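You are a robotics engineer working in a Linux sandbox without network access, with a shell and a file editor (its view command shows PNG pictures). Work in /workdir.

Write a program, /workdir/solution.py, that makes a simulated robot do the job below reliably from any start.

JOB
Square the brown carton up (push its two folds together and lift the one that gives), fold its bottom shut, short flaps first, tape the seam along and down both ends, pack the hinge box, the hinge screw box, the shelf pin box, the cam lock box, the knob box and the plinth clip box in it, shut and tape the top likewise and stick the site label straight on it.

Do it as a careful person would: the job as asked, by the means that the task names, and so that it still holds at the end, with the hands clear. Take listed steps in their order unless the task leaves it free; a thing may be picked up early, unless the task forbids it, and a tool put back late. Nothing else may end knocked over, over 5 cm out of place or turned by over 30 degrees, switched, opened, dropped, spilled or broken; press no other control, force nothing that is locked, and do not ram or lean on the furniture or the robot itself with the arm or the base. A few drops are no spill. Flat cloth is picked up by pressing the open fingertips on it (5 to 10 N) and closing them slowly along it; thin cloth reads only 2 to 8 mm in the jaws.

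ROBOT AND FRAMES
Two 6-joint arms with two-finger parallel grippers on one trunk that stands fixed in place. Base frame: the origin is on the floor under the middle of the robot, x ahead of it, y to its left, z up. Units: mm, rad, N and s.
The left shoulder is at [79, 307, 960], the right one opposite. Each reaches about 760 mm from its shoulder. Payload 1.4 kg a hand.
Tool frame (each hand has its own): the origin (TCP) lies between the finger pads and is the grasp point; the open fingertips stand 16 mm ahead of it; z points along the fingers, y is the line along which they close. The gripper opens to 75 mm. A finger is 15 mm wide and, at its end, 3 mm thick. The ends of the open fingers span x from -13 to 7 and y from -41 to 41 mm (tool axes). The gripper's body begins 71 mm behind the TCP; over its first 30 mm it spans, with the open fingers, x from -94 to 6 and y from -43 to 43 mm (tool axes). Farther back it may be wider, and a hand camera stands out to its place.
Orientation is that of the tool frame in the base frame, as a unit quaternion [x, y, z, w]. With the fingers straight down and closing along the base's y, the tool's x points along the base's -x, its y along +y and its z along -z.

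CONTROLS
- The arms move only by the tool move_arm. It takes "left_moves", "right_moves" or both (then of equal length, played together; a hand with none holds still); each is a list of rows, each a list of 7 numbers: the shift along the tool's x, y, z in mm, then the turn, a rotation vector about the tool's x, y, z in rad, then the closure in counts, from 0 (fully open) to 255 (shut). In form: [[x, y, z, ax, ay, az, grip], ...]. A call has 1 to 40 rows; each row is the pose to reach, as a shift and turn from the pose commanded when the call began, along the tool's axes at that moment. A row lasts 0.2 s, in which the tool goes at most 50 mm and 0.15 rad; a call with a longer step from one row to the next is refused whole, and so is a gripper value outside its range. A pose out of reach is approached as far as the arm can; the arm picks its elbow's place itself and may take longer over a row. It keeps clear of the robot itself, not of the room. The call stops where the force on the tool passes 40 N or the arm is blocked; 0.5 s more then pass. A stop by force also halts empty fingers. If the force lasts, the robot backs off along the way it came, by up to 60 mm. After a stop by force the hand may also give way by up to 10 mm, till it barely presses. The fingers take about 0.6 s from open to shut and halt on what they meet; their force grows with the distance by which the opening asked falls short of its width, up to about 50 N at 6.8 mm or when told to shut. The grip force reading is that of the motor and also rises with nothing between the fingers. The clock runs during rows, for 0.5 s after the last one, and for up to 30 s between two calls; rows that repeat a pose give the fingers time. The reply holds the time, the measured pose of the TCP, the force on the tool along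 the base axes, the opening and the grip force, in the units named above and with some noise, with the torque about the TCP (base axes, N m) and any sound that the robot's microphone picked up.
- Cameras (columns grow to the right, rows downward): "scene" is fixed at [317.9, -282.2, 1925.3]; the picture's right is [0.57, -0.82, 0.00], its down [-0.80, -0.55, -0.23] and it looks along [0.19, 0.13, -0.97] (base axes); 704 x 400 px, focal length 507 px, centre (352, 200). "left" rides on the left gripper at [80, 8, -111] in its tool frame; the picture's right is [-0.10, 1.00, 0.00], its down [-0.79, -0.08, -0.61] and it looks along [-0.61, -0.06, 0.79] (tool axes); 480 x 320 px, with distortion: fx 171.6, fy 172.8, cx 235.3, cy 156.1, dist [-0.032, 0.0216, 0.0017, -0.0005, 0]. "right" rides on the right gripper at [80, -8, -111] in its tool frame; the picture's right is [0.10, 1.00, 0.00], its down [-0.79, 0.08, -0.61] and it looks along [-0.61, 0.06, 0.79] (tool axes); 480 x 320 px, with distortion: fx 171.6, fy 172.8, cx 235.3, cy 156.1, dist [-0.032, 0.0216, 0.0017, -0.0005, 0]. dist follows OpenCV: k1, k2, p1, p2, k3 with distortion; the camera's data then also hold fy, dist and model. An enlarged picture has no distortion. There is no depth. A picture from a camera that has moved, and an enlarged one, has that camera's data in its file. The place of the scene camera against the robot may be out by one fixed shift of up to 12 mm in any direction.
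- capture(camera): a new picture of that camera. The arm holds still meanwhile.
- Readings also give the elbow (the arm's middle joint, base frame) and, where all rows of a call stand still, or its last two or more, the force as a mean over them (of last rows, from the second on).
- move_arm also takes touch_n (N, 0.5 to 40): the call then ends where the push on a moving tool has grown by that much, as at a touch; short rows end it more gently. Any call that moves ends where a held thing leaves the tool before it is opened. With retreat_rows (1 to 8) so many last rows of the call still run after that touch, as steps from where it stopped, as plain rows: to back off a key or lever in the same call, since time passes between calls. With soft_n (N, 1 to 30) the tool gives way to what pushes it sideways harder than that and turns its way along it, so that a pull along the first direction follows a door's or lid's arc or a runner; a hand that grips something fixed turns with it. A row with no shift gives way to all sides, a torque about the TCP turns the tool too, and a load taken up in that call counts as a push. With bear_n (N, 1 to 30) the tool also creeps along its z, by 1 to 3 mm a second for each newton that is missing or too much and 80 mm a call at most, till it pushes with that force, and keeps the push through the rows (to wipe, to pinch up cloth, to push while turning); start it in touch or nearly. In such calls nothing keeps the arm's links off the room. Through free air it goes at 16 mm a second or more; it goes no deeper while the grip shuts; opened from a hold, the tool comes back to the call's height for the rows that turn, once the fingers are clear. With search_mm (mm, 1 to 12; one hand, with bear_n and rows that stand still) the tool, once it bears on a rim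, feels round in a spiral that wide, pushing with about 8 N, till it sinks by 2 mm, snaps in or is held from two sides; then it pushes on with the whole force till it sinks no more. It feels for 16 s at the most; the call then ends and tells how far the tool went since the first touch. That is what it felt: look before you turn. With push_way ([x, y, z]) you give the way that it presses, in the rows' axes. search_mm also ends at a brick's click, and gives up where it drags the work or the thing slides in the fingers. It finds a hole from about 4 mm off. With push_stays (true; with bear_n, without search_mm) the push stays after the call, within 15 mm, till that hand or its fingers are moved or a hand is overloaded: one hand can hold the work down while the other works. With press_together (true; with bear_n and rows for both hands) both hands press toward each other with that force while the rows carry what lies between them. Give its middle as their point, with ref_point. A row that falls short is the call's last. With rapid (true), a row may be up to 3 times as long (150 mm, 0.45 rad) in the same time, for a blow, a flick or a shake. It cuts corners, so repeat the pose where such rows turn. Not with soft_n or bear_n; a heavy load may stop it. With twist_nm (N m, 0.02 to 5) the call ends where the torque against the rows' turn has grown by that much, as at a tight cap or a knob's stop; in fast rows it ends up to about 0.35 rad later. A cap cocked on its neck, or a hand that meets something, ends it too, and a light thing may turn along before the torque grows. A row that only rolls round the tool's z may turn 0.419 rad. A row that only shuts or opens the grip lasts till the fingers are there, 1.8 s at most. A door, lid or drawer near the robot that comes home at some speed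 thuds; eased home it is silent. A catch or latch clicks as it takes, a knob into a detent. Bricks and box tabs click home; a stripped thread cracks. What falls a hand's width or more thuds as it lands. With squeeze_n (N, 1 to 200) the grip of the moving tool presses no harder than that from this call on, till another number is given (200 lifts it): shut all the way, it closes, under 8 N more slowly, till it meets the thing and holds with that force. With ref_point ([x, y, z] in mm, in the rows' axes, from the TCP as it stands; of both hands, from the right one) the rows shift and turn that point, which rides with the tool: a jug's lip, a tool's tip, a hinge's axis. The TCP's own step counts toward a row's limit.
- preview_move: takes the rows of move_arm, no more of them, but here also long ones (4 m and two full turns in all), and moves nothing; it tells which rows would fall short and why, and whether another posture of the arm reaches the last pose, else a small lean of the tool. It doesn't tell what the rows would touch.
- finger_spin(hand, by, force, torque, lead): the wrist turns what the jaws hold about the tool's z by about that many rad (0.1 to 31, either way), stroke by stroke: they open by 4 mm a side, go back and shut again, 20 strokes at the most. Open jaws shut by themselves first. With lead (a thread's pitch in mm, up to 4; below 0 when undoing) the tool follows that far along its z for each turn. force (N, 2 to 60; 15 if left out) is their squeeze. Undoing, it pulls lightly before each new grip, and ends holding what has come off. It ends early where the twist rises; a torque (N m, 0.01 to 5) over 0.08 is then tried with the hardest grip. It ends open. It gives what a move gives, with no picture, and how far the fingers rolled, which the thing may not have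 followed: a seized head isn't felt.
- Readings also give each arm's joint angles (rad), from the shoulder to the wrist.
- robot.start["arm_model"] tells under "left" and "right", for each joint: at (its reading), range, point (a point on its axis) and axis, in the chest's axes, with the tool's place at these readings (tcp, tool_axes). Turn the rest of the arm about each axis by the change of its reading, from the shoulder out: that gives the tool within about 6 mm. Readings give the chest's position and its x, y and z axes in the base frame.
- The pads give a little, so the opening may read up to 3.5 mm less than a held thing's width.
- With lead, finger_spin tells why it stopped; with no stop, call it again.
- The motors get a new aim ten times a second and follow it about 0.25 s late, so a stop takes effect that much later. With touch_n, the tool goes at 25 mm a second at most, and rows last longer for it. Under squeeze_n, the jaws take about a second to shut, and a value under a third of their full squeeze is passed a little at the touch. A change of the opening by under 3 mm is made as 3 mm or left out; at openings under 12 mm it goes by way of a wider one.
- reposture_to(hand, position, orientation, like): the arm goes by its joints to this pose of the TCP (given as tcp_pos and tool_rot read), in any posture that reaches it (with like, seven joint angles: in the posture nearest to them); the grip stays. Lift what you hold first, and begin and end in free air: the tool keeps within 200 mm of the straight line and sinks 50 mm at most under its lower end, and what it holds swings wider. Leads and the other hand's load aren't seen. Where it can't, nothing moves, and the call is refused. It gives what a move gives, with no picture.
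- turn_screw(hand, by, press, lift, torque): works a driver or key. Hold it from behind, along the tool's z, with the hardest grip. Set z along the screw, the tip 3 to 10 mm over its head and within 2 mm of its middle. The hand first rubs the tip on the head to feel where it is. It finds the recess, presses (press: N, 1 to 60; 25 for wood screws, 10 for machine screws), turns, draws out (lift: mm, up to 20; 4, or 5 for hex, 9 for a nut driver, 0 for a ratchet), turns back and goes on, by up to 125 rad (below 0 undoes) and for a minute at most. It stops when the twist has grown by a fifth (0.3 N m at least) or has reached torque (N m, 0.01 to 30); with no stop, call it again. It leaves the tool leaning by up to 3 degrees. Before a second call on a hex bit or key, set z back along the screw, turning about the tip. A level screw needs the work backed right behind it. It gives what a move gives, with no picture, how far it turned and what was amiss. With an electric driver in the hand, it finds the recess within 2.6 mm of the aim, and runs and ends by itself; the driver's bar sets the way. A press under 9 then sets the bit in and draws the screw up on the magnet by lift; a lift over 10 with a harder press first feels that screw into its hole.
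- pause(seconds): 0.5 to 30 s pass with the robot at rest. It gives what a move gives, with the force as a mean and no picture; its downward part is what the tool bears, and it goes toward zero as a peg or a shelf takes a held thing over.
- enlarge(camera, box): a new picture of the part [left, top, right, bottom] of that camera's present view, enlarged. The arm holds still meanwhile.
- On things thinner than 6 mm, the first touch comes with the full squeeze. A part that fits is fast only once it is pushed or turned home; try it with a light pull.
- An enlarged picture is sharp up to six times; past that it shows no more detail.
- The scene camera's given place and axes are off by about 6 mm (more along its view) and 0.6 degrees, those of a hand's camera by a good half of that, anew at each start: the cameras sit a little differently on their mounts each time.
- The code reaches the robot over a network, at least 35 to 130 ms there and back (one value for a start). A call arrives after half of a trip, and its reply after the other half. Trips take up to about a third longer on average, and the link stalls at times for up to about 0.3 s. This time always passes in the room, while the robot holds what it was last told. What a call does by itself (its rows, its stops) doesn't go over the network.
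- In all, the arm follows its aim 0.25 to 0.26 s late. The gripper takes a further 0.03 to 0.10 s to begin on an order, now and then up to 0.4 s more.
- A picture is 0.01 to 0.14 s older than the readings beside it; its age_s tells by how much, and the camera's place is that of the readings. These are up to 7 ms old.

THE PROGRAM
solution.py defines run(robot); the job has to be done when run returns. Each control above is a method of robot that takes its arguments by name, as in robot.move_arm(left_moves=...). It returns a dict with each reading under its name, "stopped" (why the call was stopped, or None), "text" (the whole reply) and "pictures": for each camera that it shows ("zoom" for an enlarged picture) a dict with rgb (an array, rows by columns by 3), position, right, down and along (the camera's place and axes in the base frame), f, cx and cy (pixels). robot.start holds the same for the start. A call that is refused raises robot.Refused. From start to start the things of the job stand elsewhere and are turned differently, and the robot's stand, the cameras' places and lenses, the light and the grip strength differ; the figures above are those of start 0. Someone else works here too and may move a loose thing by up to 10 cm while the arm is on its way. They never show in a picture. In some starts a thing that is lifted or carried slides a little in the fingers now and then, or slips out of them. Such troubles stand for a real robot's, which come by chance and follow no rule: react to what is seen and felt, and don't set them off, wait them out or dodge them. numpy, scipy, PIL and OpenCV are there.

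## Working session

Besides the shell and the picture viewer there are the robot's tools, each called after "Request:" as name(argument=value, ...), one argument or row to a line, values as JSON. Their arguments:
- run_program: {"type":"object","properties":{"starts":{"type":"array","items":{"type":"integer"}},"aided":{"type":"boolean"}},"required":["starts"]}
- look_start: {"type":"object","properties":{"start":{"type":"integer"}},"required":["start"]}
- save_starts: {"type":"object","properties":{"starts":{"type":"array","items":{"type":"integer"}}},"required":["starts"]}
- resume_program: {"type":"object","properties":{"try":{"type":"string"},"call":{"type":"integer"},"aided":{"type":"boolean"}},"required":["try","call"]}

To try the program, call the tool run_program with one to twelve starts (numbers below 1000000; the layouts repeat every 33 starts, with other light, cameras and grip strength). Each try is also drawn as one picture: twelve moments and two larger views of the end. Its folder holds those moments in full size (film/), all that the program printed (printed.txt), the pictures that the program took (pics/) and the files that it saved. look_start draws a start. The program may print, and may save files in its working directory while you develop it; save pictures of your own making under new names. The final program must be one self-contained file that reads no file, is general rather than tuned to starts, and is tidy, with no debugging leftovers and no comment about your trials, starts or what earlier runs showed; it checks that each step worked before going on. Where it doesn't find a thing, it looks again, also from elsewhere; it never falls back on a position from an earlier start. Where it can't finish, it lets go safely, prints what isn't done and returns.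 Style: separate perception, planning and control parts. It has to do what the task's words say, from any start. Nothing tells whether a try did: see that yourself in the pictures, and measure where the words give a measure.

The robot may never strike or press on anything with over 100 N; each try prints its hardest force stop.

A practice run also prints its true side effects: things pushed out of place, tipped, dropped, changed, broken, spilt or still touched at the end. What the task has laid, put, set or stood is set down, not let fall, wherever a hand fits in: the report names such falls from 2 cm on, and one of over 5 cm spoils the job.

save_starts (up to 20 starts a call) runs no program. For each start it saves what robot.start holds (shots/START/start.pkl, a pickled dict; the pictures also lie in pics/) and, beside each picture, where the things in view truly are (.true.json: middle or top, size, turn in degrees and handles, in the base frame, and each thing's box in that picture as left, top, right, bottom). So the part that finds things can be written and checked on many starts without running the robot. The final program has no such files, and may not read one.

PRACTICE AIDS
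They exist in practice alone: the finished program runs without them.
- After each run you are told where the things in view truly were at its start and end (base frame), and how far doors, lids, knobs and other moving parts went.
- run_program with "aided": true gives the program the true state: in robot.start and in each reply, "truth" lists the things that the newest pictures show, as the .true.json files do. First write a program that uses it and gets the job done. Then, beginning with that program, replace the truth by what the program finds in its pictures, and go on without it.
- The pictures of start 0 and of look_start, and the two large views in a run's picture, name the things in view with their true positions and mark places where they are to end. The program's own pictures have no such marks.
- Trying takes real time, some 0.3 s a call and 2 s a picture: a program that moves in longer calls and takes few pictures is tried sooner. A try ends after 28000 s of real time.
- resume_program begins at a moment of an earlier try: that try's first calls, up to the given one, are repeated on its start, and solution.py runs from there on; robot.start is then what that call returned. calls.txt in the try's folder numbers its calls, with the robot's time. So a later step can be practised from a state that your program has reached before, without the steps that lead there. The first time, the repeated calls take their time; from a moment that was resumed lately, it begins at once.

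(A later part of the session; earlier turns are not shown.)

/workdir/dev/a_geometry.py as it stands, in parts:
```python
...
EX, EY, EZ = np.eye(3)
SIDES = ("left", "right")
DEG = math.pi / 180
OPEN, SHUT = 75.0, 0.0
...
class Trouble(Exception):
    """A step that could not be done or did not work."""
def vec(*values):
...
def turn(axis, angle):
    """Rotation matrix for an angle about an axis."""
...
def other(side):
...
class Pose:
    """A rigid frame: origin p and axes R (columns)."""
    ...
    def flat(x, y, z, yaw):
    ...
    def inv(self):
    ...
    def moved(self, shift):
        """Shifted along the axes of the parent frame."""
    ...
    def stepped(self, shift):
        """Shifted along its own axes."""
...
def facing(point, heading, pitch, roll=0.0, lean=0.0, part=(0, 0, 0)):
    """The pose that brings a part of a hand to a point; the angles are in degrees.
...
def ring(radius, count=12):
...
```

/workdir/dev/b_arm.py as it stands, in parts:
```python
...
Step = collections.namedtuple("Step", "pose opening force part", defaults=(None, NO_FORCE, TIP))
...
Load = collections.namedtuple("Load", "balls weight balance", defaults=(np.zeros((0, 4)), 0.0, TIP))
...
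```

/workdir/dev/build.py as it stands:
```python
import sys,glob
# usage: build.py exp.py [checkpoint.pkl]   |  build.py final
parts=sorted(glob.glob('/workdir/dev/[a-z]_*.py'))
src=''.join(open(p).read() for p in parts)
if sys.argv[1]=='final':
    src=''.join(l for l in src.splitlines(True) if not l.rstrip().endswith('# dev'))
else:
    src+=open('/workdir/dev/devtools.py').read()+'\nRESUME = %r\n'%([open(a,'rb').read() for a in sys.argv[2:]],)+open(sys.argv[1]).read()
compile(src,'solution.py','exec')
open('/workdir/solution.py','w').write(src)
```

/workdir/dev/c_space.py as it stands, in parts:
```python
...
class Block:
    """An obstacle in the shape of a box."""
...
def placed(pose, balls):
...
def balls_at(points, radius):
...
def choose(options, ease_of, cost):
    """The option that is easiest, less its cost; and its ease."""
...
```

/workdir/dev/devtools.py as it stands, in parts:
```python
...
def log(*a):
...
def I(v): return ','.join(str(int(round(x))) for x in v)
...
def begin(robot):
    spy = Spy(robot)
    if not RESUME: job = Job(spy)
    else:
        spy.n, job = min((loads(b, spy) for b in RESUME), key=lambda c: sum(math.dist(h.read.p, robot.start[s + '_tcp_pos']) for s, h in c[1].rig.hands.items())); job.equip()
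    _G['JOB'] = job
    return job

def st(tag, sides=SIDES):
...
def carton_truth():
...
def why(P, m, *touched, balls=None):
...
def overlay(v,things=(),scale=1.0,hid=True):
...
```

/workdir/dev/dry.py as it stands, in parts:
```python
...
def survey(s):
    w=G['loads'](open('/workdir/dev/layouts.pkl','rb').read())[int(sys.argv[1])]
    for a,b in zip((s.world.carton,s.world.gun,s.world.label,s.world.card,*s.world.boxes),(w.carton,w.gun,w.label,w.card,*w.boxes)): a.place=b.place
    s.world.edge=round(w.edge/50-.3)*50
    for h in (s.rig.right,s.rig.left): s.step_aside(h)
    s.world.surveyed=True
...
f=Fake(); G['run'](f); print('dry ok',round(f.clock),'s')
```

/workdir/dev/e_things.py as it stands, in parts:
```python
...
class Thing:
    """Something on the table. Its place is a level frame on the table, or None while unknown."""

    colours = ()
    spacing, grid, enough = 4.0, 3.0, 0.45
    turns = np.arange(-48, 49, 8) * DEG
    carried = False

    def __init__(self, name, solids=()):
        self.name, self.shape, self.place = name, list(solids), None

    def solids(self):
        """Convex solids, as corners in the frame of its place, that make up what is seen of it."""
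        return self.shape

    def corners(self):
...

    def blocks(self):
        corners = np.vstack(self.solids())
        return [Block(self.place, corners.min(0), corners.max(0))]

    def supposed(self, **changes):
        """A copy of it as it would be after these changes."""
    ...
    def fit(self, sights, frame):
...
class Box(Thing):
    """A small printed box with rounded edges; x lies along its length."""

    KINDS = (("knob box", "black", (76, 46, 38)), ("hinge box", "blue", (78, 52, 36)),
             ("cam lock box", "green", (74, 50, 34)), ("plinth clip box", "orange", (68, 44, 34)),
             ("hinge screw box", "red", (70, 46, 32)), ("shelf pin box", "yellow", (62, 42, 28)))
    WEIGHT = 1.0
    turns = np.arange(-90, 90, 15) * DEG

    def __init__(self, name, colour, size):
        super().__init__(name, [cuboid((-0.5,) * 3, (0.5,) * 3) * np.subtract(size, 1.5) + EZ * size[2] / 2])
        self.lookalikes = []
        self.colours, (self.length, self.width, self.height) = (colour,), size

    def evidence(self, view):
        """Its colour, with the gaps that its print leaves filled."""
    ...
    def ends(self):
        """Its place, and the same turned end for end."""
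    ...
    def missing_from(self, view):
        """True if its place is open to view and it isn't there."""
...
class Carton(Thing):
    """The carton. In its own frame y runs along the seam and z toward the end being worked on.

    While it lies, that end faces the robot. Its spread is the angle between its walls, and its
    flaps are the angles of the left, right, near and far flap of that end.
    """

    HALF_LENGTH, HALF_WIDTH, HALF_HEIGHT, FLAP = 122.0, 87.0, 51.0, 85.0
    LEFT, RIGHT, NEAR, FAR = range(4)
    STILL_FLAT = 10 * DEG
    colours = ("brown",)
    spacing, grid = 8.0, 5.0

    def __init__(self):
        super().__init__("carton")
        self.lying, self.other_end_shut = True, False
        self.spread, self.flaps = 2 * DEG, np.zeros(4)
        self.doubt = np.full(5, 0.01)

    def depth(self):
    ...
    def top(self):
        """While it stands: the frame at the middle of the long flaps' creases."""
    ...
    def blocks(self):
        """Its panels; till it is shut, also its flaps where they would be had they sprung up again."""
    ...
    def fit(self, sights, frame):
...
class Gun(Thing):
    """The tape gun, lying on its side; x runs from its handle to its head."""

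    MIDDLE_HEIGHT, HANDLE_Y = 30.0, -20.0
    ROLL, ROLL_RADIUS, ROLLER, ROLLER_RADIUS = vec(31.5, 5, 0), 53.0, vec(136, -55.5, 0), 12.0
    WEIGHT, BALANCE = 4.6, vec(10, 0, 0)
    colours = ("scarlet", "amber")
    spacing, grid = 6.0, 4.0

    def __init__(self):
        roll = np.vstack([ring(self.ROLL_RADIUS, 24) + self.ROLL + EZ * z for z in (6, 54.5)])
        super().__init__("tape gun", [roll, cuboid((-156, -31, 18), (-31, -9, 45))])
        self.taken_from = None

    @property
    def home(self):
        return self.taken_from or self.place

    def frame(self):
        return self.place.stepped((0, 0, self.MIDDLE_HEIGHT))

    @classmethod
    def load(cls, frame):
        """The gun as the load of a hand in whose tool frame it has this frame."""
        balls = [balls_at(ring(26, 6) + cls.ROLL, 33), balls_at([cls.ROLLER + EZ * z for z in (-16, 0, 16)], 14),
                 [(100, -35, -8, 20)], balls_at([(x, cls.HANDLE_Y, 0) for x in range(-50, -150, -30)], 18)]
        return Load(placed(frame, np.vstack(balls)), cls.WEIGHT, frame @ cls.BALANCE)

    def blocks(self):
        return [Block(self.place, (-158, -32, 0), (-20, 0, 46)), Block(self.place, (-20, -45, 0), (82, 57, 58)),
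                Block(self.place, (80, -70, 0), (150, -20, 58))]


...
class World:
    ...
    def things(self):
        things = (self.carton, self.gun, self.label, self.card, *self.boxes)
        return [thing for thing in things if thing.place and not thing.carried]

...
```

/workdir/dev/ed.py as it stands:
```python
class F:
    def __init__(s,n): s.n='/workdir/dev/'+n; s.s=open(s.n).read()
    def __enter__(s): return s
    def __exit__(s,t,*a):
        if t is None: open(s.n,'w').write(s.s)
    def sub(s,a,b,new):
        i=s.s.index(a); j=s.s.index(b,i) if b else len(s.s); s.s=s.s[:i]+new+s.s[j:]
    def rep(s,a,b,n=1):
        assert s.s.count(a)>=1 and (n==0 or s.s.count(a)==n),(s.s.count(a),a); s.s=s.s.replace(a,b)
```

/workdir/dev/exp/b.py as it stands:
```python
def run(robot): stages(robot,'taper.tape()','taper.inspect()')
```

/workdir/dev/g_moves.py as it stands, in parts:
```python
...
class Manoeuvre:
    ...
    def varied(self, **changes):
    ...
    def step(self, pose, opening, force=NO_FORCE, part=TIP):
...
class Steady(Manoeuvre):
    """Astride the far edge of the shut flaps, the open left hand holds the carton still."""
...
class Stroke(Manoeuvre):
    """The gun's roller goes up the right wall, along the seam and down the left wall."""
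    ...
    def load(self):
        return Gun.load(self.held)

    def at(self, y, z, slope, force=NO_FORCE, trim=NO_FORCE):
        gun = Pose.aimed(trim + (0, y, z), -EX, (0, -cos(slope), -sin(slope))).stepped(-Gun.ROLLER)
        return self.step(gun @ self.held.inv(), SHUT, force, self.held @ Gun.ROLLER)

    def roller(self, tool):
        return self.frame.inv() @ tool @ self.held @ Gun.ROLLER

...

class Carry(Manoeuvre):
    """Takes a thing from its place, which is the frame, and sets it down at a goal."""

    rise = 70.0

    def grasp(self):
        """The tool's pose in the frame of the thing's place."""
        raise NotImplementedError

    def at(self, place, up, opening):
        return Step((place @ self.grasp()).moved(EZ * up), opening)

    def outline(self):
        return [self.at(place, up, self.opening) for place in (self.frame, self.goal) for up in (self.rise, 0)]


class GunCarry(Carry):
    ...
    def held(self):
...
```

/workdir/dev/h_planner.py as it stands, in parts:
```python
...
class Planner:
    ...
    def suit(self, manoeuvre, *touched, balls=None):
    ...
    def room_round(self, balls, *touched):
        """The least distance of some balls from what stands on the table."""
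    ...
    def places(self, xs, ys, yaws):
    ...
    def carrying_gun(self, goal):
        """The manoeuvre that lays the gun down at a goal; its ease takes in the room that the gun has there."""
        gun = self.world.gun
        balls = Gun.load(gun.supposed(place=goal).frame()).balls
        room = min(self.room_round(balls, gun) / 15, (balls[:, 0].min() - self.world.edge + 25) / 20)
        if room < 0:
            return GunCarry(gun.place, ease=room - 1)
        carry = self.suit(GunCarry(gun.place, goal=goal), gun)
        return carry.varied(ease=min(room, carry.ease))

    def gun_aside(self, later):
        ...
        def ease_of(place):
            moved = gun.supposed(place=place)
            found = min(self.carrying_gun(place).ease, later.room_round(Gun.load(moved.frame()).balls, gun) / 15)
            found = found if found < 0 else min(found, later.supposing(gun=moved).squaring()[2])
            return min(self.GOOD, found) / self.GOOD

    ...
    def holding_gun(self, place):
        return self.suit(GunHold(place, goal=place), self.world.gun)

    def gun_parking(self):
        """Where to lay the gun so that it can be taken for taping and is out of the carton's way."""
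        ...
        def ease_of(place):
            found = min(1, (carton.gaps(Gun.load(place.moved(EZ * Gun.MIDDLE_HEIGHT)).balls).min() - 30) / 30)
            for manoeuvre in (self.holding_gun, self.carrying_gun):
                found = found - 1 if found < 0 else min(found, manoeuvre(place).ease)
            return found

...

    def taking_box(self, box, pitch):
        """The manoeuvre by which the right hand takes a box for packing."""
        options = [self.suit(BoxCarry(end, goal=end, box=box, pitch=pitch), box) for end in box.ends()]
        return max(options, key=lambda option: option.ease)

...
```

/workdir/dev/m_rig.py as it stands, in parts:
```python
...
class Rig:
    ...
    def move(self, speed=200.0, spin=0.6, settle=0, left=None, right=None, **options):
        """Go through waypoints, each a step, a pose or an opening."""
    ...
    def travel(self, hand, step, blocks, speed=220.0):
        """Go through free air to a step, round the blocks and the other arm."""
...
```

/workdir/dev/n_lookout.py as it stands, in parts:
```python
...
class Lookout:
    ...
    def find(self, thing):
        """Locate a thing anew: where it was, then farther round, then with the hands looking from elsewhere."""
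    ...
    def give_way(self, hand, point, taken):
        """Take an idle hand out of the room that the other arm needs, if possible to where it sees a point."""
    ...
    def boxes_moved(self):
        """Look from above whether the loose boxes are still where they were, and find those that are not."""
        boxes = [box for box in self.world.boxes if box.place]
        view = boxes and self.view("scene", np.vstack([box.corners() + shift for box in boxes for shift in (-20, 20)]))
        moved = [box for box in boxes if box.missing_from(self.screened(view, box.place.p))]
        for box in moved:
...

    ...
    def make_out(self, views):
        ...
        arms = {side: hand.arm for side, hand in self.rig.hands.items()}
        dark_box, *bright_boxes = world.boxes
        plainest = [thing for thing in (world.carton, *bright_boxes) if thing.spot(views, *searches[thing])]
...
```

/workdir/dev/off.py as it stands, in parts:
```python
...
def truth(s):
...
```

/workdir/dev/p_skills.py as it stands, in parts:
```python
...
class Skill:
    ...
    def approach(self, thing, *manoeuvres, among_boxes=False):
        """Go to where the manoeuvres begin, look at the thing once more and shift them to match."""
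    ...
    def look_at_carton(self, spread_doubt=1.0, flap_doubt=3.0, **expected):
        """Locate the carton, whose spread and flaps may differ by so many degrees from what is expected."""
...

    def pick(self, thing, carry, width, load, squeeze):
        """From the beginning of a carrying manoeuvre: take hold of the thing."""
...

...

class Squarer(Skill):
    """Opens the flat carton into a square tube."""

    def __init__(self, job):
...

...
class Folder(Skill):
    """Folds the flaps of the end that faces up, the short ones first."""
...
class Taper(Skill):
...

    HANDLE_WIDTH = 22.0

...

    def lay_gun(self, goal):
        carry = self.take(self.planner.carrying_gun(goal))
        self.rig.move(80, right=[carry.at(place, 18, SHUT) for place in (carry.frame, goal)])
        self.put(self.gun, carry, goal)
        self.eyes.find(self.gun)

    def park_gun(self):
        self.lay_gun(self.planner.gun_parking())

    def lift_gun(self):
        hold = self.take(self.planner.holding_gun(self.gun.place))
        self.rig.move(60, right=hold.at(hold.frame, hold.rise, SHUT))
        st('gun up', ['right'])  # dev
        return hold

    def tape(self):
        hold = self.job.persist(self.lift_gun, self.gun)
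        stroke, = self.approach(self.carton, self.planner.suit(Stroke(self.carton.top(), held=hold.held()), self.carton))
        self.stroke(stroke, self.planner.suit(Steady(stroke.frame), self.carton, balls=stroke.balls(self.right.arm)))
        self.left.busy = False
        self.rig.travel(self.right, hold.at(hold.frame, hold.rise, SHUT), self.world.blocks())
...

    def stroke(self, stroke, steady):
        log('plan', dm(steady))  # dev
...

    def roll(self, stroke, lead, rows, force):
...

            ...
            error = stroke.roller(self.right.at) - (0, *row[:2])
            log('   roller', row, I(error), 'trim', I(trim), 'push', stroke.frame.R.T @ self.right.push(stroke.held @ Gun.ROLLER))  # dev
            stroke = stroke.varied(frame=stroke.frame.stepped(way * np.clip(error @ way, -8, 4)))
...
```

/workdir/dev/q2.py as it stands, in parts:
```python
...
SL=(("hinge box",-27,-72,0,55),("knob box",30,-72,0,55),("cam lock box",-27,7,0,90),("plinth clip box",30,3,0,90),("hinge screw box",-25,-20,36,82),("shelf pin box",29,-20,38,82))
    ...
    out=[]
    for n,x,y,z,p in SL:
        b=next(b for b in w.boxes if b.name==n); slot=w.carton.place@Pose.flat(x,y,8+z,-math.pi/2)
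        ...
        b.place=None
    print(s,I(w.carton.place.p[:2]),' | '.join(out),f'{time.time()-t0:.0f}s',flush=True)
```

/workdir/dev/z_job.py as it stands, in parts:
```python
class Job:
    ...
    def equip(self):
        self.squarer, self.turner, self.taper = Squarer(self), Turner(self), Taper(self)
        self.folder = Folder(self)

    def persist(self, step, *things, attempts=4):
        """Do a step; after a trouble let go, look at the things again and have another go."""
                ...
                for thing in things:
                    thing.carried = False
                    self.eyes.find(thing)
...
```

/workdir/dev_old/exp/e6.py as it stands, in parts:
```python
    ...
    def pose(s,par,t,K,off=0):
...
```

View /tmp/m.png

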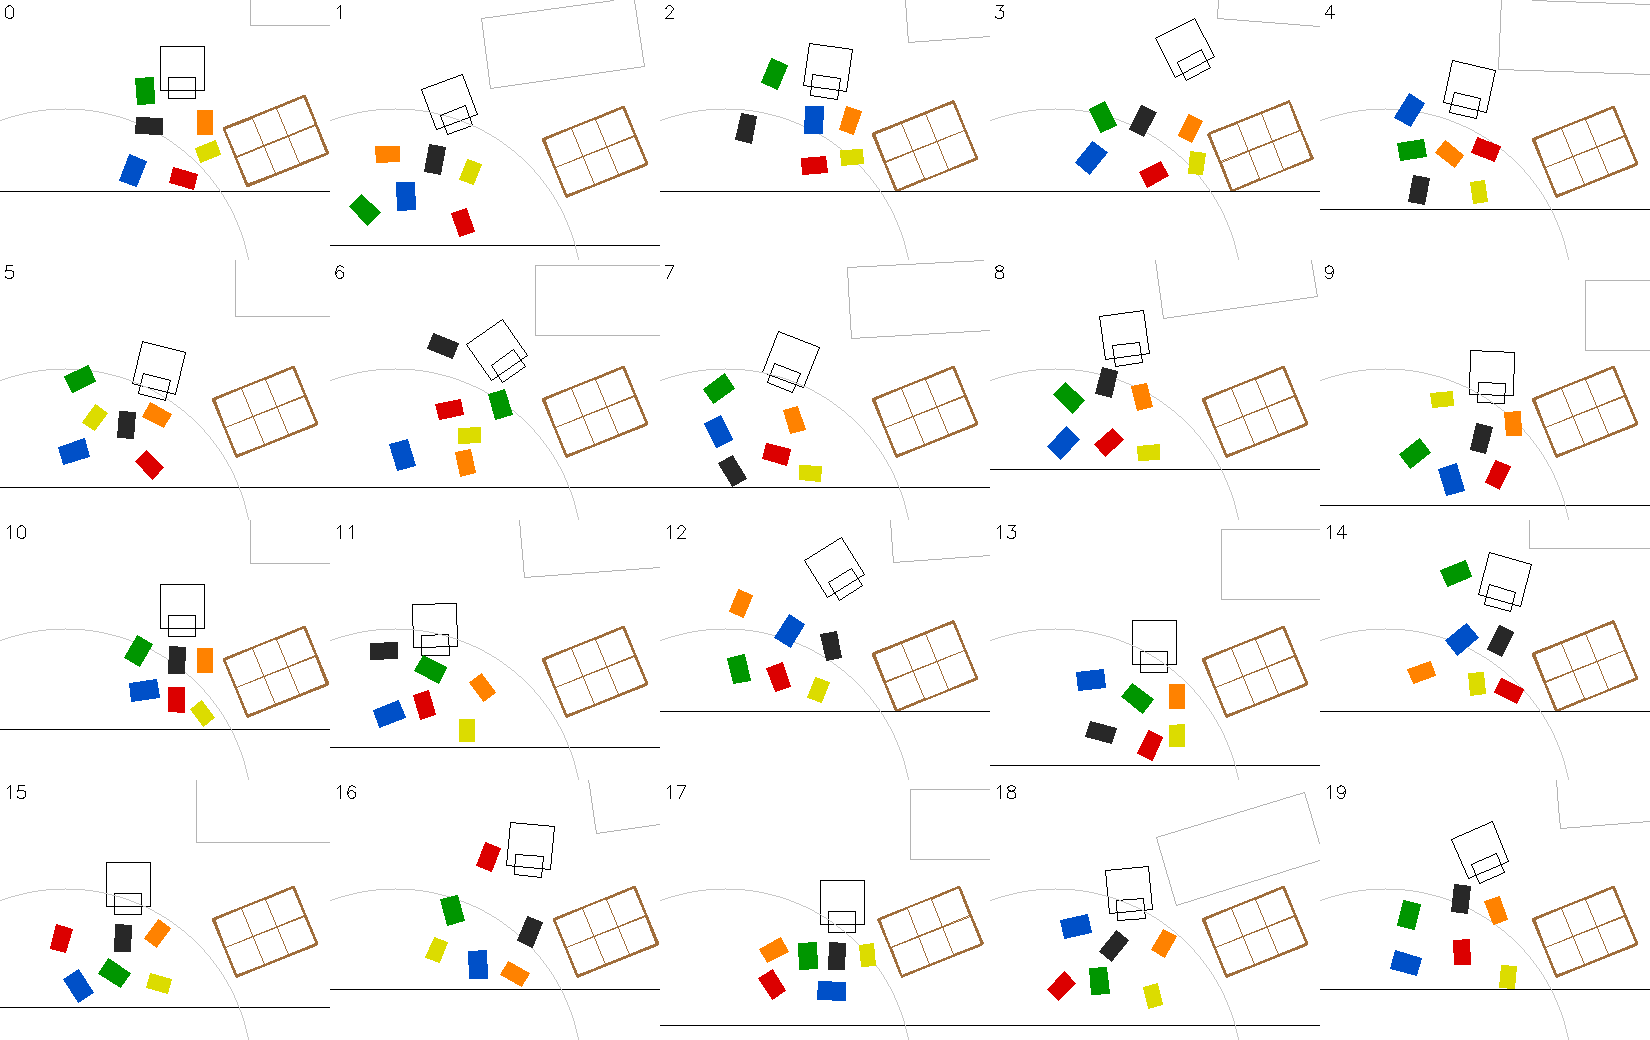

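```bash
cd /workdir/dev && python3 - <<'E'
from ed import F
with F('g_moves.py') as f:
    f.sub("class Carry(Manoeuvre):",None,'''class Grasp(Manoeuvre):
    """Takes a thing from its place, which is the frame, or sets it down there."""

    rise = 70.0

    def grasp(self):
        """The tool's pose in the frame of the thing's place."""
        raise NotImplementedError

    def at(self, up, opening):
        return Step((self.frame @ self.grasp()).moved(EZ * up), opening)

    def outline(self):
        return [self.at(up, self.opening) for up in (self.rise, 0)]


class GunCarry(Grasp):
    """By the handle from behind, to lay the gun down at a goal."""

    choices, opening = dict(pitch=(75, 65, 55)), 55.0

    def grasp(self):
        return facing((-62 + 0.4 * (75 - self.pitch), Gun.HANDLE_Y, Gun.MIDDLE_HEIGHT), 0, self.pitch)

    def outline(self):
        return Grasp.outline(self) + Grasp.outline(self.varied(frame=self.goal))


class GunHold(Grasp):
    """By the handle with the hand turned round, as taping needs it."""

    choices, opening = dict(pitch=(105, 112)), 55.0

    def grasp(self):
        return facing((-45, Gun.HANDLE_Y, Gun.MIDDLE_HEIGHT), 180, self.pitch)


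class BoxGrasp(Grasp):
    """By the upper part of a box's long sides; if need be leaning and twisted, so that the box turns to fit."""

    choices = dict(pitch=(84, 72, 96, 60, 108, 48, 39), spare=(20, 12), lean=(0, 15, -15), twist=(0, 20, -20))

    @property
    def opening(self):
        return min(OPEN, self.box.width + self.spare + 0.6 * abs(self.twist) + 0.3 * abs(self.lean))

    def grasp(self):
        point = ((self.pitch - 90) / 3.5, 0, max(self.box.height - 9, 24 + 0.3 * abs(self.lean)))
        return facing(point, self.twist, self.pitch, 0, self.lean)


class Stow(Manoeuvre):
    """Lowers a held box to its slot in the carton, whose place is the frame."""

    choices = dict(tilt=(0, 7, 14, 21))

    def at(self, up, opening):
        return self.step(self.slot.moved(EZ * up) @ self.grasp, opening)

    def above(self, opening):
        place = Pose((-5, 0.7 * self.slot.p[1], 212), turn(EY, -self.tilt * DEG) @ self.slot.R)
        return self.step(place @ self.grasp, opening)

    def outline(self):
        return [self.above(None), self.at(45, None), self.at(0, None)]
''')
    f.rep("self.above(None), self.at(45, None), self.at(0, None)","self.above(SHUT), self.at(45, SHUT), self.at(0, SHUT)")
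    f.rep("return Gun.load(self.held)","return Gun.load(self.grasp.inv())")
    f.rep("return self.step(gun @ self.held.inv(), SHUT, force, self.held @ Gun.ROLLER)","return self.step(gun @ self.grasp, SHUT, force, self.grasp.inv() @ Gun.ROLLER)")
    f.rep("return self.frame.inv() @ tool @ self.held @ Gun.ROLLER","return self.frame.inv() @ tool @ self.grasp.inv() @ Gun.ROLLER")
with F('e_things.py') as f:
    f.rep("    carried = False\n","    loose = True\n")
    f.rep("if thing.place and not thing.carried]","if thing.place and thing.loose]\n\n    def loose_boxes(self):\n        return [box for box in self.boxes if box.loose]")
    f.sub('    KINDS = (("knob box"','    turns = np.arange(-90','''    KINDS = (("hinge box", "blue", (78, 52, 36)), ("hinge screw box", "red", (70, 46, 32)),
             ("shelf pin box", "yellow", (62, 42, 28)), ("cam lock box", "green", (74, 50, 34)),
             ("knob box", "black", (76, 46, 38)), ("plinth clip box", "orange", (68, 44, 34)))
    WEIGHT, SQUEEZE = 1.0, 16.0
''')
    f.rep("vec(31.5, 5, 0), 53.0, vec(136, -55.5, 0), 12.0","vec(31.5, 5, 30), 53.0, vec(136, -55.5, 30)")
    f.rep("ROLL, ROLL_RADIUS, ROLLER, ROLLER_RADIUS","ROLL, ROLL_RADIUS, ROLLER")
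    f.rep("WEIGHT, BALANCE = 4.6, vec(10, 0, 0)","WEIGHT, BALANCE, SQUEEZE = 4.6, vec(10, 0, 30), 200.0\n    width = 22.0")
    f.rep("for z in (6, 54.5)]","for z in (-24, 24.5)]")
    f.sub("    def frame(self):\n        return self.place.stepped((0, 0, self.MIDDLE","    def blocks(self):\n        return [Block(self.place, (-158",'''    @classmethod
    def load(cls, place):
        """The gun as the load of a hand in whose tool frame it has this place."""
        balls = [balls_at(ring(26, 6) + cls.ROLL, 33), balls_at([cls.ROLLER + EZ * z for z in (-16, 0, 16)], 14),
                 [(100, -35, 22, 20)], balls_at([(x, cls.HANDLE_Y, 30) for x in range(-50, -150, -30)], 18)]
        return Load(placed(place, np.vstack(balls)), cls.WEIGHT, place @ cls.BALANCE)

''')
with F('n_lookout.py') as f:
    f.rep("boxes = [box for box in self.world.boxes if box.place]","boxes = self.world.loose_boxes()")
    f.rep("dark_box, *bright_boxes = world.boxes",'*bright_boxes, dark_box = sorted(world.boxes, key=lambda box: "black" in box.colours)')
with F('z_job.py') as f:
    f.rep("thing.carried = False","thing.loose = True")
    f.rep("self.folder = Folder(self)","self.folder, self.packer = Folder(self), Packer(self)")
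with F('h_planner.py') as f:
    f.rep("Gun.load(gun.supposed(place=goal).frame()).balls","gun.load(goal).balls")
    f.rep("Gun.load(moved.frame()).balls","gun.load(place).balls")
    f.rep("Gun.load(place.moved(EZ * Gun.MIDDLE_HEIGHT)).balls","Gun.load(place).balls")
    f.rep("GunHold(place, goal=place)","GunHold(place)")
    f.sub("    def taking_box",None,'''    def taking_box(self, box, sides=("right",), **given):
        options = [self.suit(BoxGrasp(end, box=box, side=side, **given), box) for side in sides for end in box.ends()]
        return max(options, key=lambda grasp: grasp.ease - (abs(grasp.pitch - 84) / 4 + abs(grasp.lean) + abs(grasp.twist)) / 100)

    def fetching(self, box, pitch):
        """The grasps that bring a box into the right hand at this pitch: that one alone, or by way of another place."""
        plain = dict(lean=0, twist=0)
        direct = self.taking_box(box, pitch=pitch, **plain)
        if direct.ease > self.GOOD:
            return [direct]
        first = self.taking_box(box, SIDES)

        def laying(goal):
            return self.suit(first.varied(frame=goal, **plain), box)

        def ease_of(goal):
            found = min(1, self.room_round(box.load(goal).balls, box) / 30, (goal.p[0] - self.world.edge - 45) / 15)
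            found = found - 2 if found < 0 else min(found, laying(goal).ease)
            return found - 1 if found < 0 else min(found, self.taking_box(box.supposed(place=goal), pitch=pitch, **plain).ease)

        yaws = vec(0, -25, 25, -55, 55, -85, 85) * DEG
        goals = self.places(range(270, 541, 30), range(-90, 211, 30), yaws) + self.places(*box.place.p[:2, None], yaws)
        goal, found = choose(goals, ease_of, lambda goal: math.dist(goal.p[:2], (380, 0)) / 500 + abs(goal.yaw) / 10)
        return [direct] if direct.ease > min(first.ease, found) else [first, laying(goal).varied(ease=found)]

    def next_box(self):
        """The grasps for the first of the loose boxes that the hands have room to fetch."""
        pitch, plans = 55 if len(self.world.carton.contents) < 2 else 84, []
        for box in self.world.loose_boxes():
            plans.append(self.fetching(box, pitch))
            if min(grasp.ease for grasp in plans[-1]) > 0.2:
                break
        return max(plans, key=lambda plan: min(grasp.ease for grasp in plan))

    def slot(self, box):
        """Where the next box goes in the carton: two rows from the right wall on, then on top of these.

        The left end stays empty, so that its flap can be bent far enough in.
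        """
        contents = self.world.carton.contents
        row, side = contents[len(contents) % 2::2], 1 if len(contents) % 2 else -1
        if len(row) < 2:
            y, z = sum(each.length + 3 for each in row) + box.length / 2 - 111, 7
        else:
            y, z = -14, 6 + max(each.height for each in row)
        return Pose.flat(side * (box.width / 2 + 4.5), y, z, -math.pi / 2)

    def stowing(self, grasp):
        carton = self.world.carton
        return self.suit(Stow(carton.place, slot=self.slot(grasp.box), grasp=grasp.grasp()), carton)
''')
with F('e_things.py') as f:
    f.rep("""    STILL_FLAT = 10 * DEG
""","""    STILL_FLAT = 10 * DEG
    contents = ()
""")
with F('p_skills.py') as f:
    f.sub("    def pick(self, thing","\n\nclass Squarer",'''    def pick(self, thing, grasp, up):
        """Take hold of a thing and lift it; returns the grasp as it was made."""
        grasp, = self.approach(thing, grasp)
        hand = self.rig.hands[grasp.side]
        self.rig.move(120, settle=1, **{hand.side: grasp.at(0, grasp.opening)})
        self.rig.move(settle=4, squeeze_n=thing.SQUEEZE, **{hand.side: SHUT})
        if abs(hand.gap - thing.width) > 9:
            self.rig.move(**{hand.side: [grasp.opening] * 3 + grasp.outline()[:1]})
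            raise Trouble(f"the fingers did not close on the {thing.name} as they should")
        thing.taken_from = thing.home
        hand.load, hand.busy, thing.loose = thing.load(grasp.grasp().inv()), True, False
        self.rig.move(70, **{hand.side: grasp.at(up, SHUT)})
        st('lifted', [hand.side])  # dev
        return grasp

    def put(self, thing, grasp):
        """From above the grasp's frame: set the thing down there, rise and see that it lies there."""
        hand = self.rig.hands[grasp.side]
        self.rig.move(70, settle=2, **{hand.side: grasp.at(-1, SHUT)})
        hand.load, hand.busy, thing.loose, thing.place = Load(), False, True, grasp.frame
        self.rig.move(**{hand.side: [grasp.at(0, SHUT), *[grasp.opening] * 3, grasp.at(grasp.rise, grasp.opening)]})
        self.eyes.find(thing)

    def bring(self, thing, grasp):
        self.rig.travel(self.rig.hands[grasp.side], grasp.at(grasp.rise, SHUT), self.world.blocks())
        self.put(thing, grasp)
''')
    f.sub("    HANDLE_WIDTH = 22.0","    def stroke(self",'''    def lay_gun(self, goal):
        carry = self.pick(self.gun, self.planner.carrying_gun(goal), 18).varied(frame=goal)
        self.rig.move(80, right=carry.at(18, SHUT))
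        self.put(self.gun, carry)

    def park_gun(self):
        self.lay_gun(self.planner.gun_parking())

    def lift_gun(self):
        return self.pick(self.gun, self.planner.holding_gun(self.gun.place), GunHold.rise)

    def tape(self):
        hold = self.job.persist(self.lift_gun, self.gun)
        stroke, = self.approach(self.carton, self.planner.suit(Stroke(self.carton.top(), grasp=hold.grasp()), self.carton))
        self.stroke(stroke, self.planner.suit(Steady(stroke.frame), self.carton, balls=stroke.balls(self.right.arm)))
        self.left.busy = False
        self.bring(self.gun, hold)
        self.look_at_carton(3, 5)

''')
    f.rep("stroke.held @","stroke.grasp.inv() @")
    f.s+='''

class Packer(Skill):
    """Puts the boxes into the carton."""

    def pack(self):
        while self.world.loose_boxes():
            self.pack_next()

    def pack_next(self):
        grasp, *laying = self.planner.next_box()
        if laying:
            idle = self.rig.hands[other(grasp.side)]
            self.eyes.give_way(idle, laying[0].frame.p, np.vstack([each.balls(self.rig.hands[grasp.side].arm) for each in (grasp, *laying)]))
            self.pick(grasp.box, grasp, grasp.rise)
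            self.bring(grasp.box, *laying)
        else:
            self.stow(self.pick(grasp.box, grasp, grasp.rise))

    def stow(self, grasp):
        box, opening = grasp.box, grasp.box.width + 6
        stow, = self.approach(self.carton, self.planner.stowing(grasp))
        self.rig.move(120, right=stow.at(45, SHUT))
        self.rig.move(50, settle=1, right=stow.at(-3, SHUT))
        st('down', ['right']); log('   off', stow.frame.R.T @ (self.right.at.p - stow.at(0, SHUT).pose.p))  # dev
        self.right.load, self.right.busy = Load(), False
        self.rig.move(120, right=[stow.at(0, SHUT), *[opening] * 3, stow.at(45, opening), stow.above(opening)])
        box.place = stow.frame @ stow.slot
        self.carton.contents += (box,)
        view = self.eyes.view("right")
        cv2.imwrite(f'peek_{self.rig.robot.n:04d}.jpg', overlay(view, self.carton.contents)); t = self.rig.robot.truth.get(box.name)  # dev
        log('   missing', box.missing_from(view), 'slot', I(box.place.p), round(box.place.yaw / DEG), t and (t['centre'], t['yaw'], t.get('tilt'))); carton_truth()  # dev
'''
with F('q2.py') as f:
    f.sub("    for n,x,y,z,p in SL:","    print(s,I(",'''    while w.loose_boxes() and len(out)<14:
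        pl=P.next_box(); m=pl[0]; b=m.box; e=min(g.ease for g in pl); t=f'{w.boxes.index(b)}'
        if len(pl)==1: st=P.stowing(m); t+=f'D{e:.1f}'+f'/{st.ease:.1f}'*(st.ease<.5); b.loose=False; w.carton.contents+=(b,)
        else: t+=f'{m.side[0]}{m.pitch}'+f'L{m.lean}'*bool(m.lean)+f'T{m.twist}'*bool(m.twist)+f' {e:.1f}'; b.place=pl[1].frame
        out.append(t+(' !!'+why(P,m,b) if e<.2 else ''))
''')
    f.rep("*(st.ease<.5)","*bool(st.ease<.5)")
E
export OMP_NUM_THREADS=1; (timeout 550 python3 q2.py 0 > /tmp/a.txt 2>&1 & timeout 550 python3 q2.py 1 > /tmp/b.txt 2>&1; wait); sort -n /tmp/a.txt /tmp/b.txt | head -3
sed -i 's/^    out=\[\]/    out=[]; w.boxes.sort(key=lambda b:[k[0] for k in Box.KINDS].index(b.name))/' q2.py; (timeout 250 python3 q2.py 0 > /tmp/a.txt 2>&1 & timeout 250 python3 q2.py 1 > /tmp/b.txt 2>&1; wait); sort -n /tmp/a.txt /tmp/b.txt
```

```text
0 490,-285 0l108 1.0 | 0D1.0 | 1D0.9 | 2l48T-20 0.9 | 2D0.9 | 3l60L-15 0.7 | 3D0.9 | 4D1.0 | 5l60 1.0 | 5D1.0 4s
1 460,-255 0l84 1.0 | 0D1.0 | 1l84 1.0 | 1D1.0 | 2l84 1.0 | 2D1.0 | 3l84 1.0 | 3D1.0 | 4l72T20 1.0 | 4D1.0 | 5l84 1.0 | 5D1.0 1s
2 475,-255 0l84 1.0 | 0D1.0 | 1D0.8 | 4l84 1.0 | 4D1.0 | 2l48 1.0 | 2D1.0 | 3r60 0.9 | 3D0.9 | 5l60 1.0 | 5D1.0 12s
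0 490,-285 0D0.9 | 1D1.0 | 2l60 1.0 | 2D1.0 | 3l48T-20 0.8 | 3D1.0 | 4l108 1.0 | 4D1.0 | 5r39L-15 1.0 | 5D1.0 1s
1 460,-255 0l84 1.0 | 0D1.0 | 1l72T20 1.0 | 1D1.0 | 2l84 1.0 | 2D1.0 | 3l84 1.0 | 3D1.0 | 4l84 1.0 | 4D1.0 | 5l84 1.0 | 5D1.0 1s
2 475,-255 0D0.8 | 1D1.0 | 2l60 1.0 | 2D1.0 | 3l48T20 1.0 | 3D1.0 | 4l84 1.0 | 4D1.0 | 5r60 1.0 | 5D1.0 1s
3 475,-270 0l84 1.0 | 0D1.0 | 1D1.0 | 2r48 1.0 | 2D1.0 | 3l72 1.0 | 3D1.0 | 4l72 1.0 | 4D1.0 | 5r96T-20 1.0 | 5D1.0 2s
4 460,-255 0l72 0.8 | 0D0.9 | 1D0.5 | 2D1.0 | 3l84 1.0 | 3D1.0 | 4l84 1.0 | 4D1.0 | 5l84 1.0 | 5D1.0 2s
5 460,-255 0l84 1.0 | 0D1.0 | 1D1.0 | 2l84 1.0 | 2D1.0 | 3l84 1.0 | 3D1.0 | 4l72 1.0 | 4D1.0 | 5l96T-20 1.0 | 5D1.0 1s
6 460,-255 0l84 1.0 | 0D1.0 | 1l84 1.0 | 1D1.0 | 2r72 1.0 | 2D1.0 | 3l72 1.0 | 3D1.0 | 4l60L-15T-20 0.6 | 4D1.0 | 5D1.0 1s
7 460,-255 0l84 1.0 | 0D1.0 | 1D1.0 | 2D1.0 | 3l84 1.0 | 3D1.0 | 4l84 1.0 | 4D1.0 | 5l72 1.0 | 5D1.0 1s
8 460,-255 0l84 0.5 | 0D1.0 | 1l84 1.0 | 1D1.0 | 2D1.0 | 3l84 1.0 | 3D1.0 | 4l72 1.0 | 4D1.0 | 5l72 1.0 | 5D1.0 4s
9 460,-255 0l96 1.0 | 0D1.0 | 1r84 1.0 | 1D1.0 | 2l72 0.9 | 2D1.0 | 3l84 1.0 | 3D1.0 | 4D1.0 | 5r72T20 1.0 | 5D1.0 3s
10 460,-285 0D1.0 | 1D1.0 | 2D1.0 | 3l72 1.0 | 3D1.0 | 4l72 1.0 | 4D1.0 | 5l39L-15 1.0 | 5D1.0 1s
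11 460,-255 0l84 1.0 | 0D1.0 | 1l84 1.0 | 1D1.0 | 2D1.0 | 3l96L15 0.5 | 3D1.0 | 4l84 1.0 | 4D1.0 | 5l84 1.0 | 5D1.0 2s
12 475,-255 0l72 0.8 | 0D1.0 | 1D1.0 | 2D1.0 | 3l84 0.9 | 3D1.0 | 4l60 1.0 | 4D1.0 | 5l60 1.0 | 5D1.0 3s
13 460,-255 0l84 1.0 | 0D1.0 | 1D0.9 | 2r96 1.0 | 2D1.0 | 3D0.7 | 4l84 1.0 | 4D1.0 | 5r72 1.0 | 5D1.0 3s
14 475,-255 0l72 1.0 | 0D1.0 | 1r84 1.0 | 1D1.0 | 2l84 1.0 | 2D1.0 | 3l39L15T20 0.3 | 3D1.0 | 4l60 1.0 | 4D1.0 | 5l84 1.0 | 5D1.0 3s
15 460,-255 0l84 1.0 | 0D1.0 | 1l84 1.0 | 1D1.0 | 2D1.0 | 3l84 1.0 | 3D1.0 | 4l72 1.0 | 4D1.0 | 5l84 1.0 | 5D1.0 1s
16 460,-285 0D1.0 | 1l48 0.6 | 1D1.0 | 2l84 1.0 | 2D1.0 | 3l84 1.0 | 3D1.0 | 4l60 1.0 | 4D1.0 | 5D1.0 1s
17 460,-270 0D1.0 | 1l84 1.0 | 1D1.0 | 2r48 1.0 | 2D1.0 | 3D0.7 | 4l72 1.0 | 4D1.0 | 5l84 1.0 | 5D1.0 2s
18 460,-255 0l84 0.8 | 0D1.0 | 1l84 0.8 | 1D1.0 | 2l84T20 1.0 | 2D1.0 | 3l84 1.0 | 3D1.0 | 4l72 1.0 | 4D1.0 | 5D1.0 4s
19 460,-255 0D0.5 | 1D1.0 | 2D1.0 | 3l84 1.0 | 3D1.0 | 4l72 1.0 | 4D1.0 | 5r72 1.0 | 5D1.0 1s
```

```bash
cd /workdir/dev && python3 - <<'E'
from ed import F
with F('e_things.py') as f:
    f.rep('''        self.taken_from = None

    @property
    def home(self):
        return self.taken_from or self.place
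''','')
    f.rep("    loose = True\n","    loose, taken_from = True, None\n")
    f.rep('''    def solids(self):
        """Convex''','''    @property
    def home(self):
        return self.taken_from or self.place

    def solids(self):
        """Convex''')
with F('devtools.py') as f:
    f.rep("; job.equip()","; job.equip(); job.world.boxes.sort(key=lambda b: [k[0] for k in Box.KINDS].index(b.name))")
with F('dry.py') as f:
    f.rep("[int(sys.argv[1])]\n","[int(sys.argv[1])]; w.boxes.sort(key=lambda b: [k[0] for k in G['Box'].KINDS].index(b.name))\n")
E
echo "def run(robot): stages(robot,'packer.pack()','folder.fold()','folder.shut()','taper.tape()','taper.inspect()')" > exp/b.py
python3 build.py exp/b.py ../runs/062_start7/cp_stand_up2.pkl && OMP_NUM_THREADS=1 python3 dry.py 7 | tail -9
```

```text
plan RightFlap(75) 1.00 LeftFlap(42 -85) 1.00
plan Straddle(80) 1.00
plan Straddle(80) 1.00
plan HoldDown(8 92) 1.00 LongFlap(12) 0.86
plan Clasp(90 90 -40) 1.00 LongFlap(12) 1.00
plan GunHold(105) 1.00
plan Stroke() 1.00
plan Steady(-105 12) 1.00
dry ok 377 s[ WARN:0@6.864] global loadsave.cpp:1063 imwrite_ Unsupported depth image for selected encoder is fallbacked to CV_8U.
```

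Request:
resume_program(
  try="062_start7",
  call=271,
  aided=true,
)

```text
start 7: the program ran to its end; ended at 905 s after 274 calls; force stops 0; side effects: none; picture: runs/065_start7/film.png
truly, at the start (base frame, mm): brown carton middle [411.0, -120.0, 742.0], turned -90.0 degrees; hinge box middle [405.0, 319.0, 758.0], turned -64.0 degrees; brown carton inside top [366.0, -120.0, 828.0], turned -90.0 degrees; hinge screw box middle [342.0, 158.0, 756.0], turned 165.0 degrees; shelf pin box middle [289.0, 64.0, 754.0], turned 177.0 degrees; cam lock box middle [524.0, 317.0, 757.0], turned -144.0 degrees; knob box middle [295.0, 280.0, 759.0], turned 122.0 degrees; plinth clip box middle [437.0, 108.0, 757.0], turned -72.0 degrees; site label middle [580.0, 127.0, 815.0], turned -111.0 degrees; brown carton left bottom flap middle [321.0, -84.0, 749.0], turned to 0.0 degrees (shut 90.0, open 0.0); brown carton front bottom flap middle [317.0, -119.0, 742.0], turned to 0.0 degrees (shut 90.0, open 0.0); brown carton left wall middle [411.0, -85.0, 749.0], turned to 2.0 degrees (shut 90.0, open 0.0); brown carton back bottom flap middle [316.0, -289.0, 752.0], turned to 0.0 degrees (shut 90.0, open 0.0); brown carton left top flap middle [501.0, -86.0, 749.0], turned to 0.0 degrees (shut 90.0, open 0.0); brown carton front top flap middle [505.0, -121.0, 742.0], turned to 0.0 degrees (shut 90.0, open 0.0); brown carton back wall middle [410.0, -290.0, 752.0], turned to 178.0 degrees (shut 90.0, open 0.0)
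truly, at the end (base frame, mm): brown carton middle [522.0, -233.0, 792.0], turned -67.0 degrees; site label middle [580.0, 127.0, 815.0], turned -111.0 degrees; red tape gun middle [402.0, -561.0, 769.0], turned 37.0 degrees; brown carton left wall middle [395.0, -155.0, 792.0], turned to 89.4 degrees (shut 90.0, open 0.0); brown carton right wall middle [490.0, -379.0, 792.0], turned to 89.4 degrees (shut 90.0, open 0.0); brown carton right top flap middle [473.0, -340.0, 839.0], turned to 90.0 degrees (shut 90.0, open 0.0); brown carton left top flap middle [412.0, -195.0, 839.0], turned to 90.0 degrees (shut 90.0, open 0.0); brown carton back top flap middle [403.0, -285.0, 843.0], turned to 90.2 degrees (shut 90.0, open 0.0); brown carton left bottom flap middle [412.0, -195.0, 745.0], turned to 89.7 degrees (shut 90.0, open 0.0); brown carton back wall middle [363.0, -302.0, 792.0], turned to 90.6 degrees (shut 90.0, open 0.0); brown carton front top flap middle [482.0, -249.0, 843.0], turned to 90.3 degrees (shut 90.0, open 0.0); brown carton back bottom flap middle [403.0, -285.0, 742.0], turned to 90.0 degrees (shut 90.0, open 0.0); brown carton front bottom flap middle [482.0, -249.0, 742.0], turned to 90.0 degrees (shut 90.0, open 0.0); label feeder middle [604.0, 118.0, 777.0], turned -111.0 degrees; leaflet middle [773.0, -260.0, 873.0], turned -87.0 degrees
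truly, parts that move: brown carton left bottom flap turns from 90 (shut) to 0 (open) degrees: 0 at the start, 0 to 90.4 on the way, 89.7 at the end; brown carton front bottom flap turns from 90 (shut) to 0 (open) degrees: 0 at the start, 0 to 90.3 on the way, 90 at the end; brown carton left wall turns from 90 (shut) to 0 (open) degrees: 2 at the start, 2 to 89.4 on the way, 89.4 at the end; brown carton back bottom flap turns from 90 (shut) to 0 (open) degrees: 0 at the start, 0 to 90.3 on the way, 90 at the end; brown carton left top flap turns from 90 (shut) to 0 (open) degrees: 0 at the start, -0.2 to 156.3 on the way, 90 at the end; brown carton front top flap turns from 90 (shut) to 0 (open) degrees: 0 at the start, -7.5 to 90.3 on the way, 90.3 at the end; brown carton back wall turns from 90 (shut) to 0 (open) degrees: 178 at the start, 90.6 to 178 on the way, 90.6 at the end; brown carton right bottom flap turns from 90 (shut) to 0 (open) degrees: 91.3 at the start, 89.7 to 91.3 on the way, 89.7 at the end
[ WARN:0@702.259] global loadsave.cpp:1063 imwrite_ Unsupported depth image for selected encoder is fallbacked to CV_8U.
```

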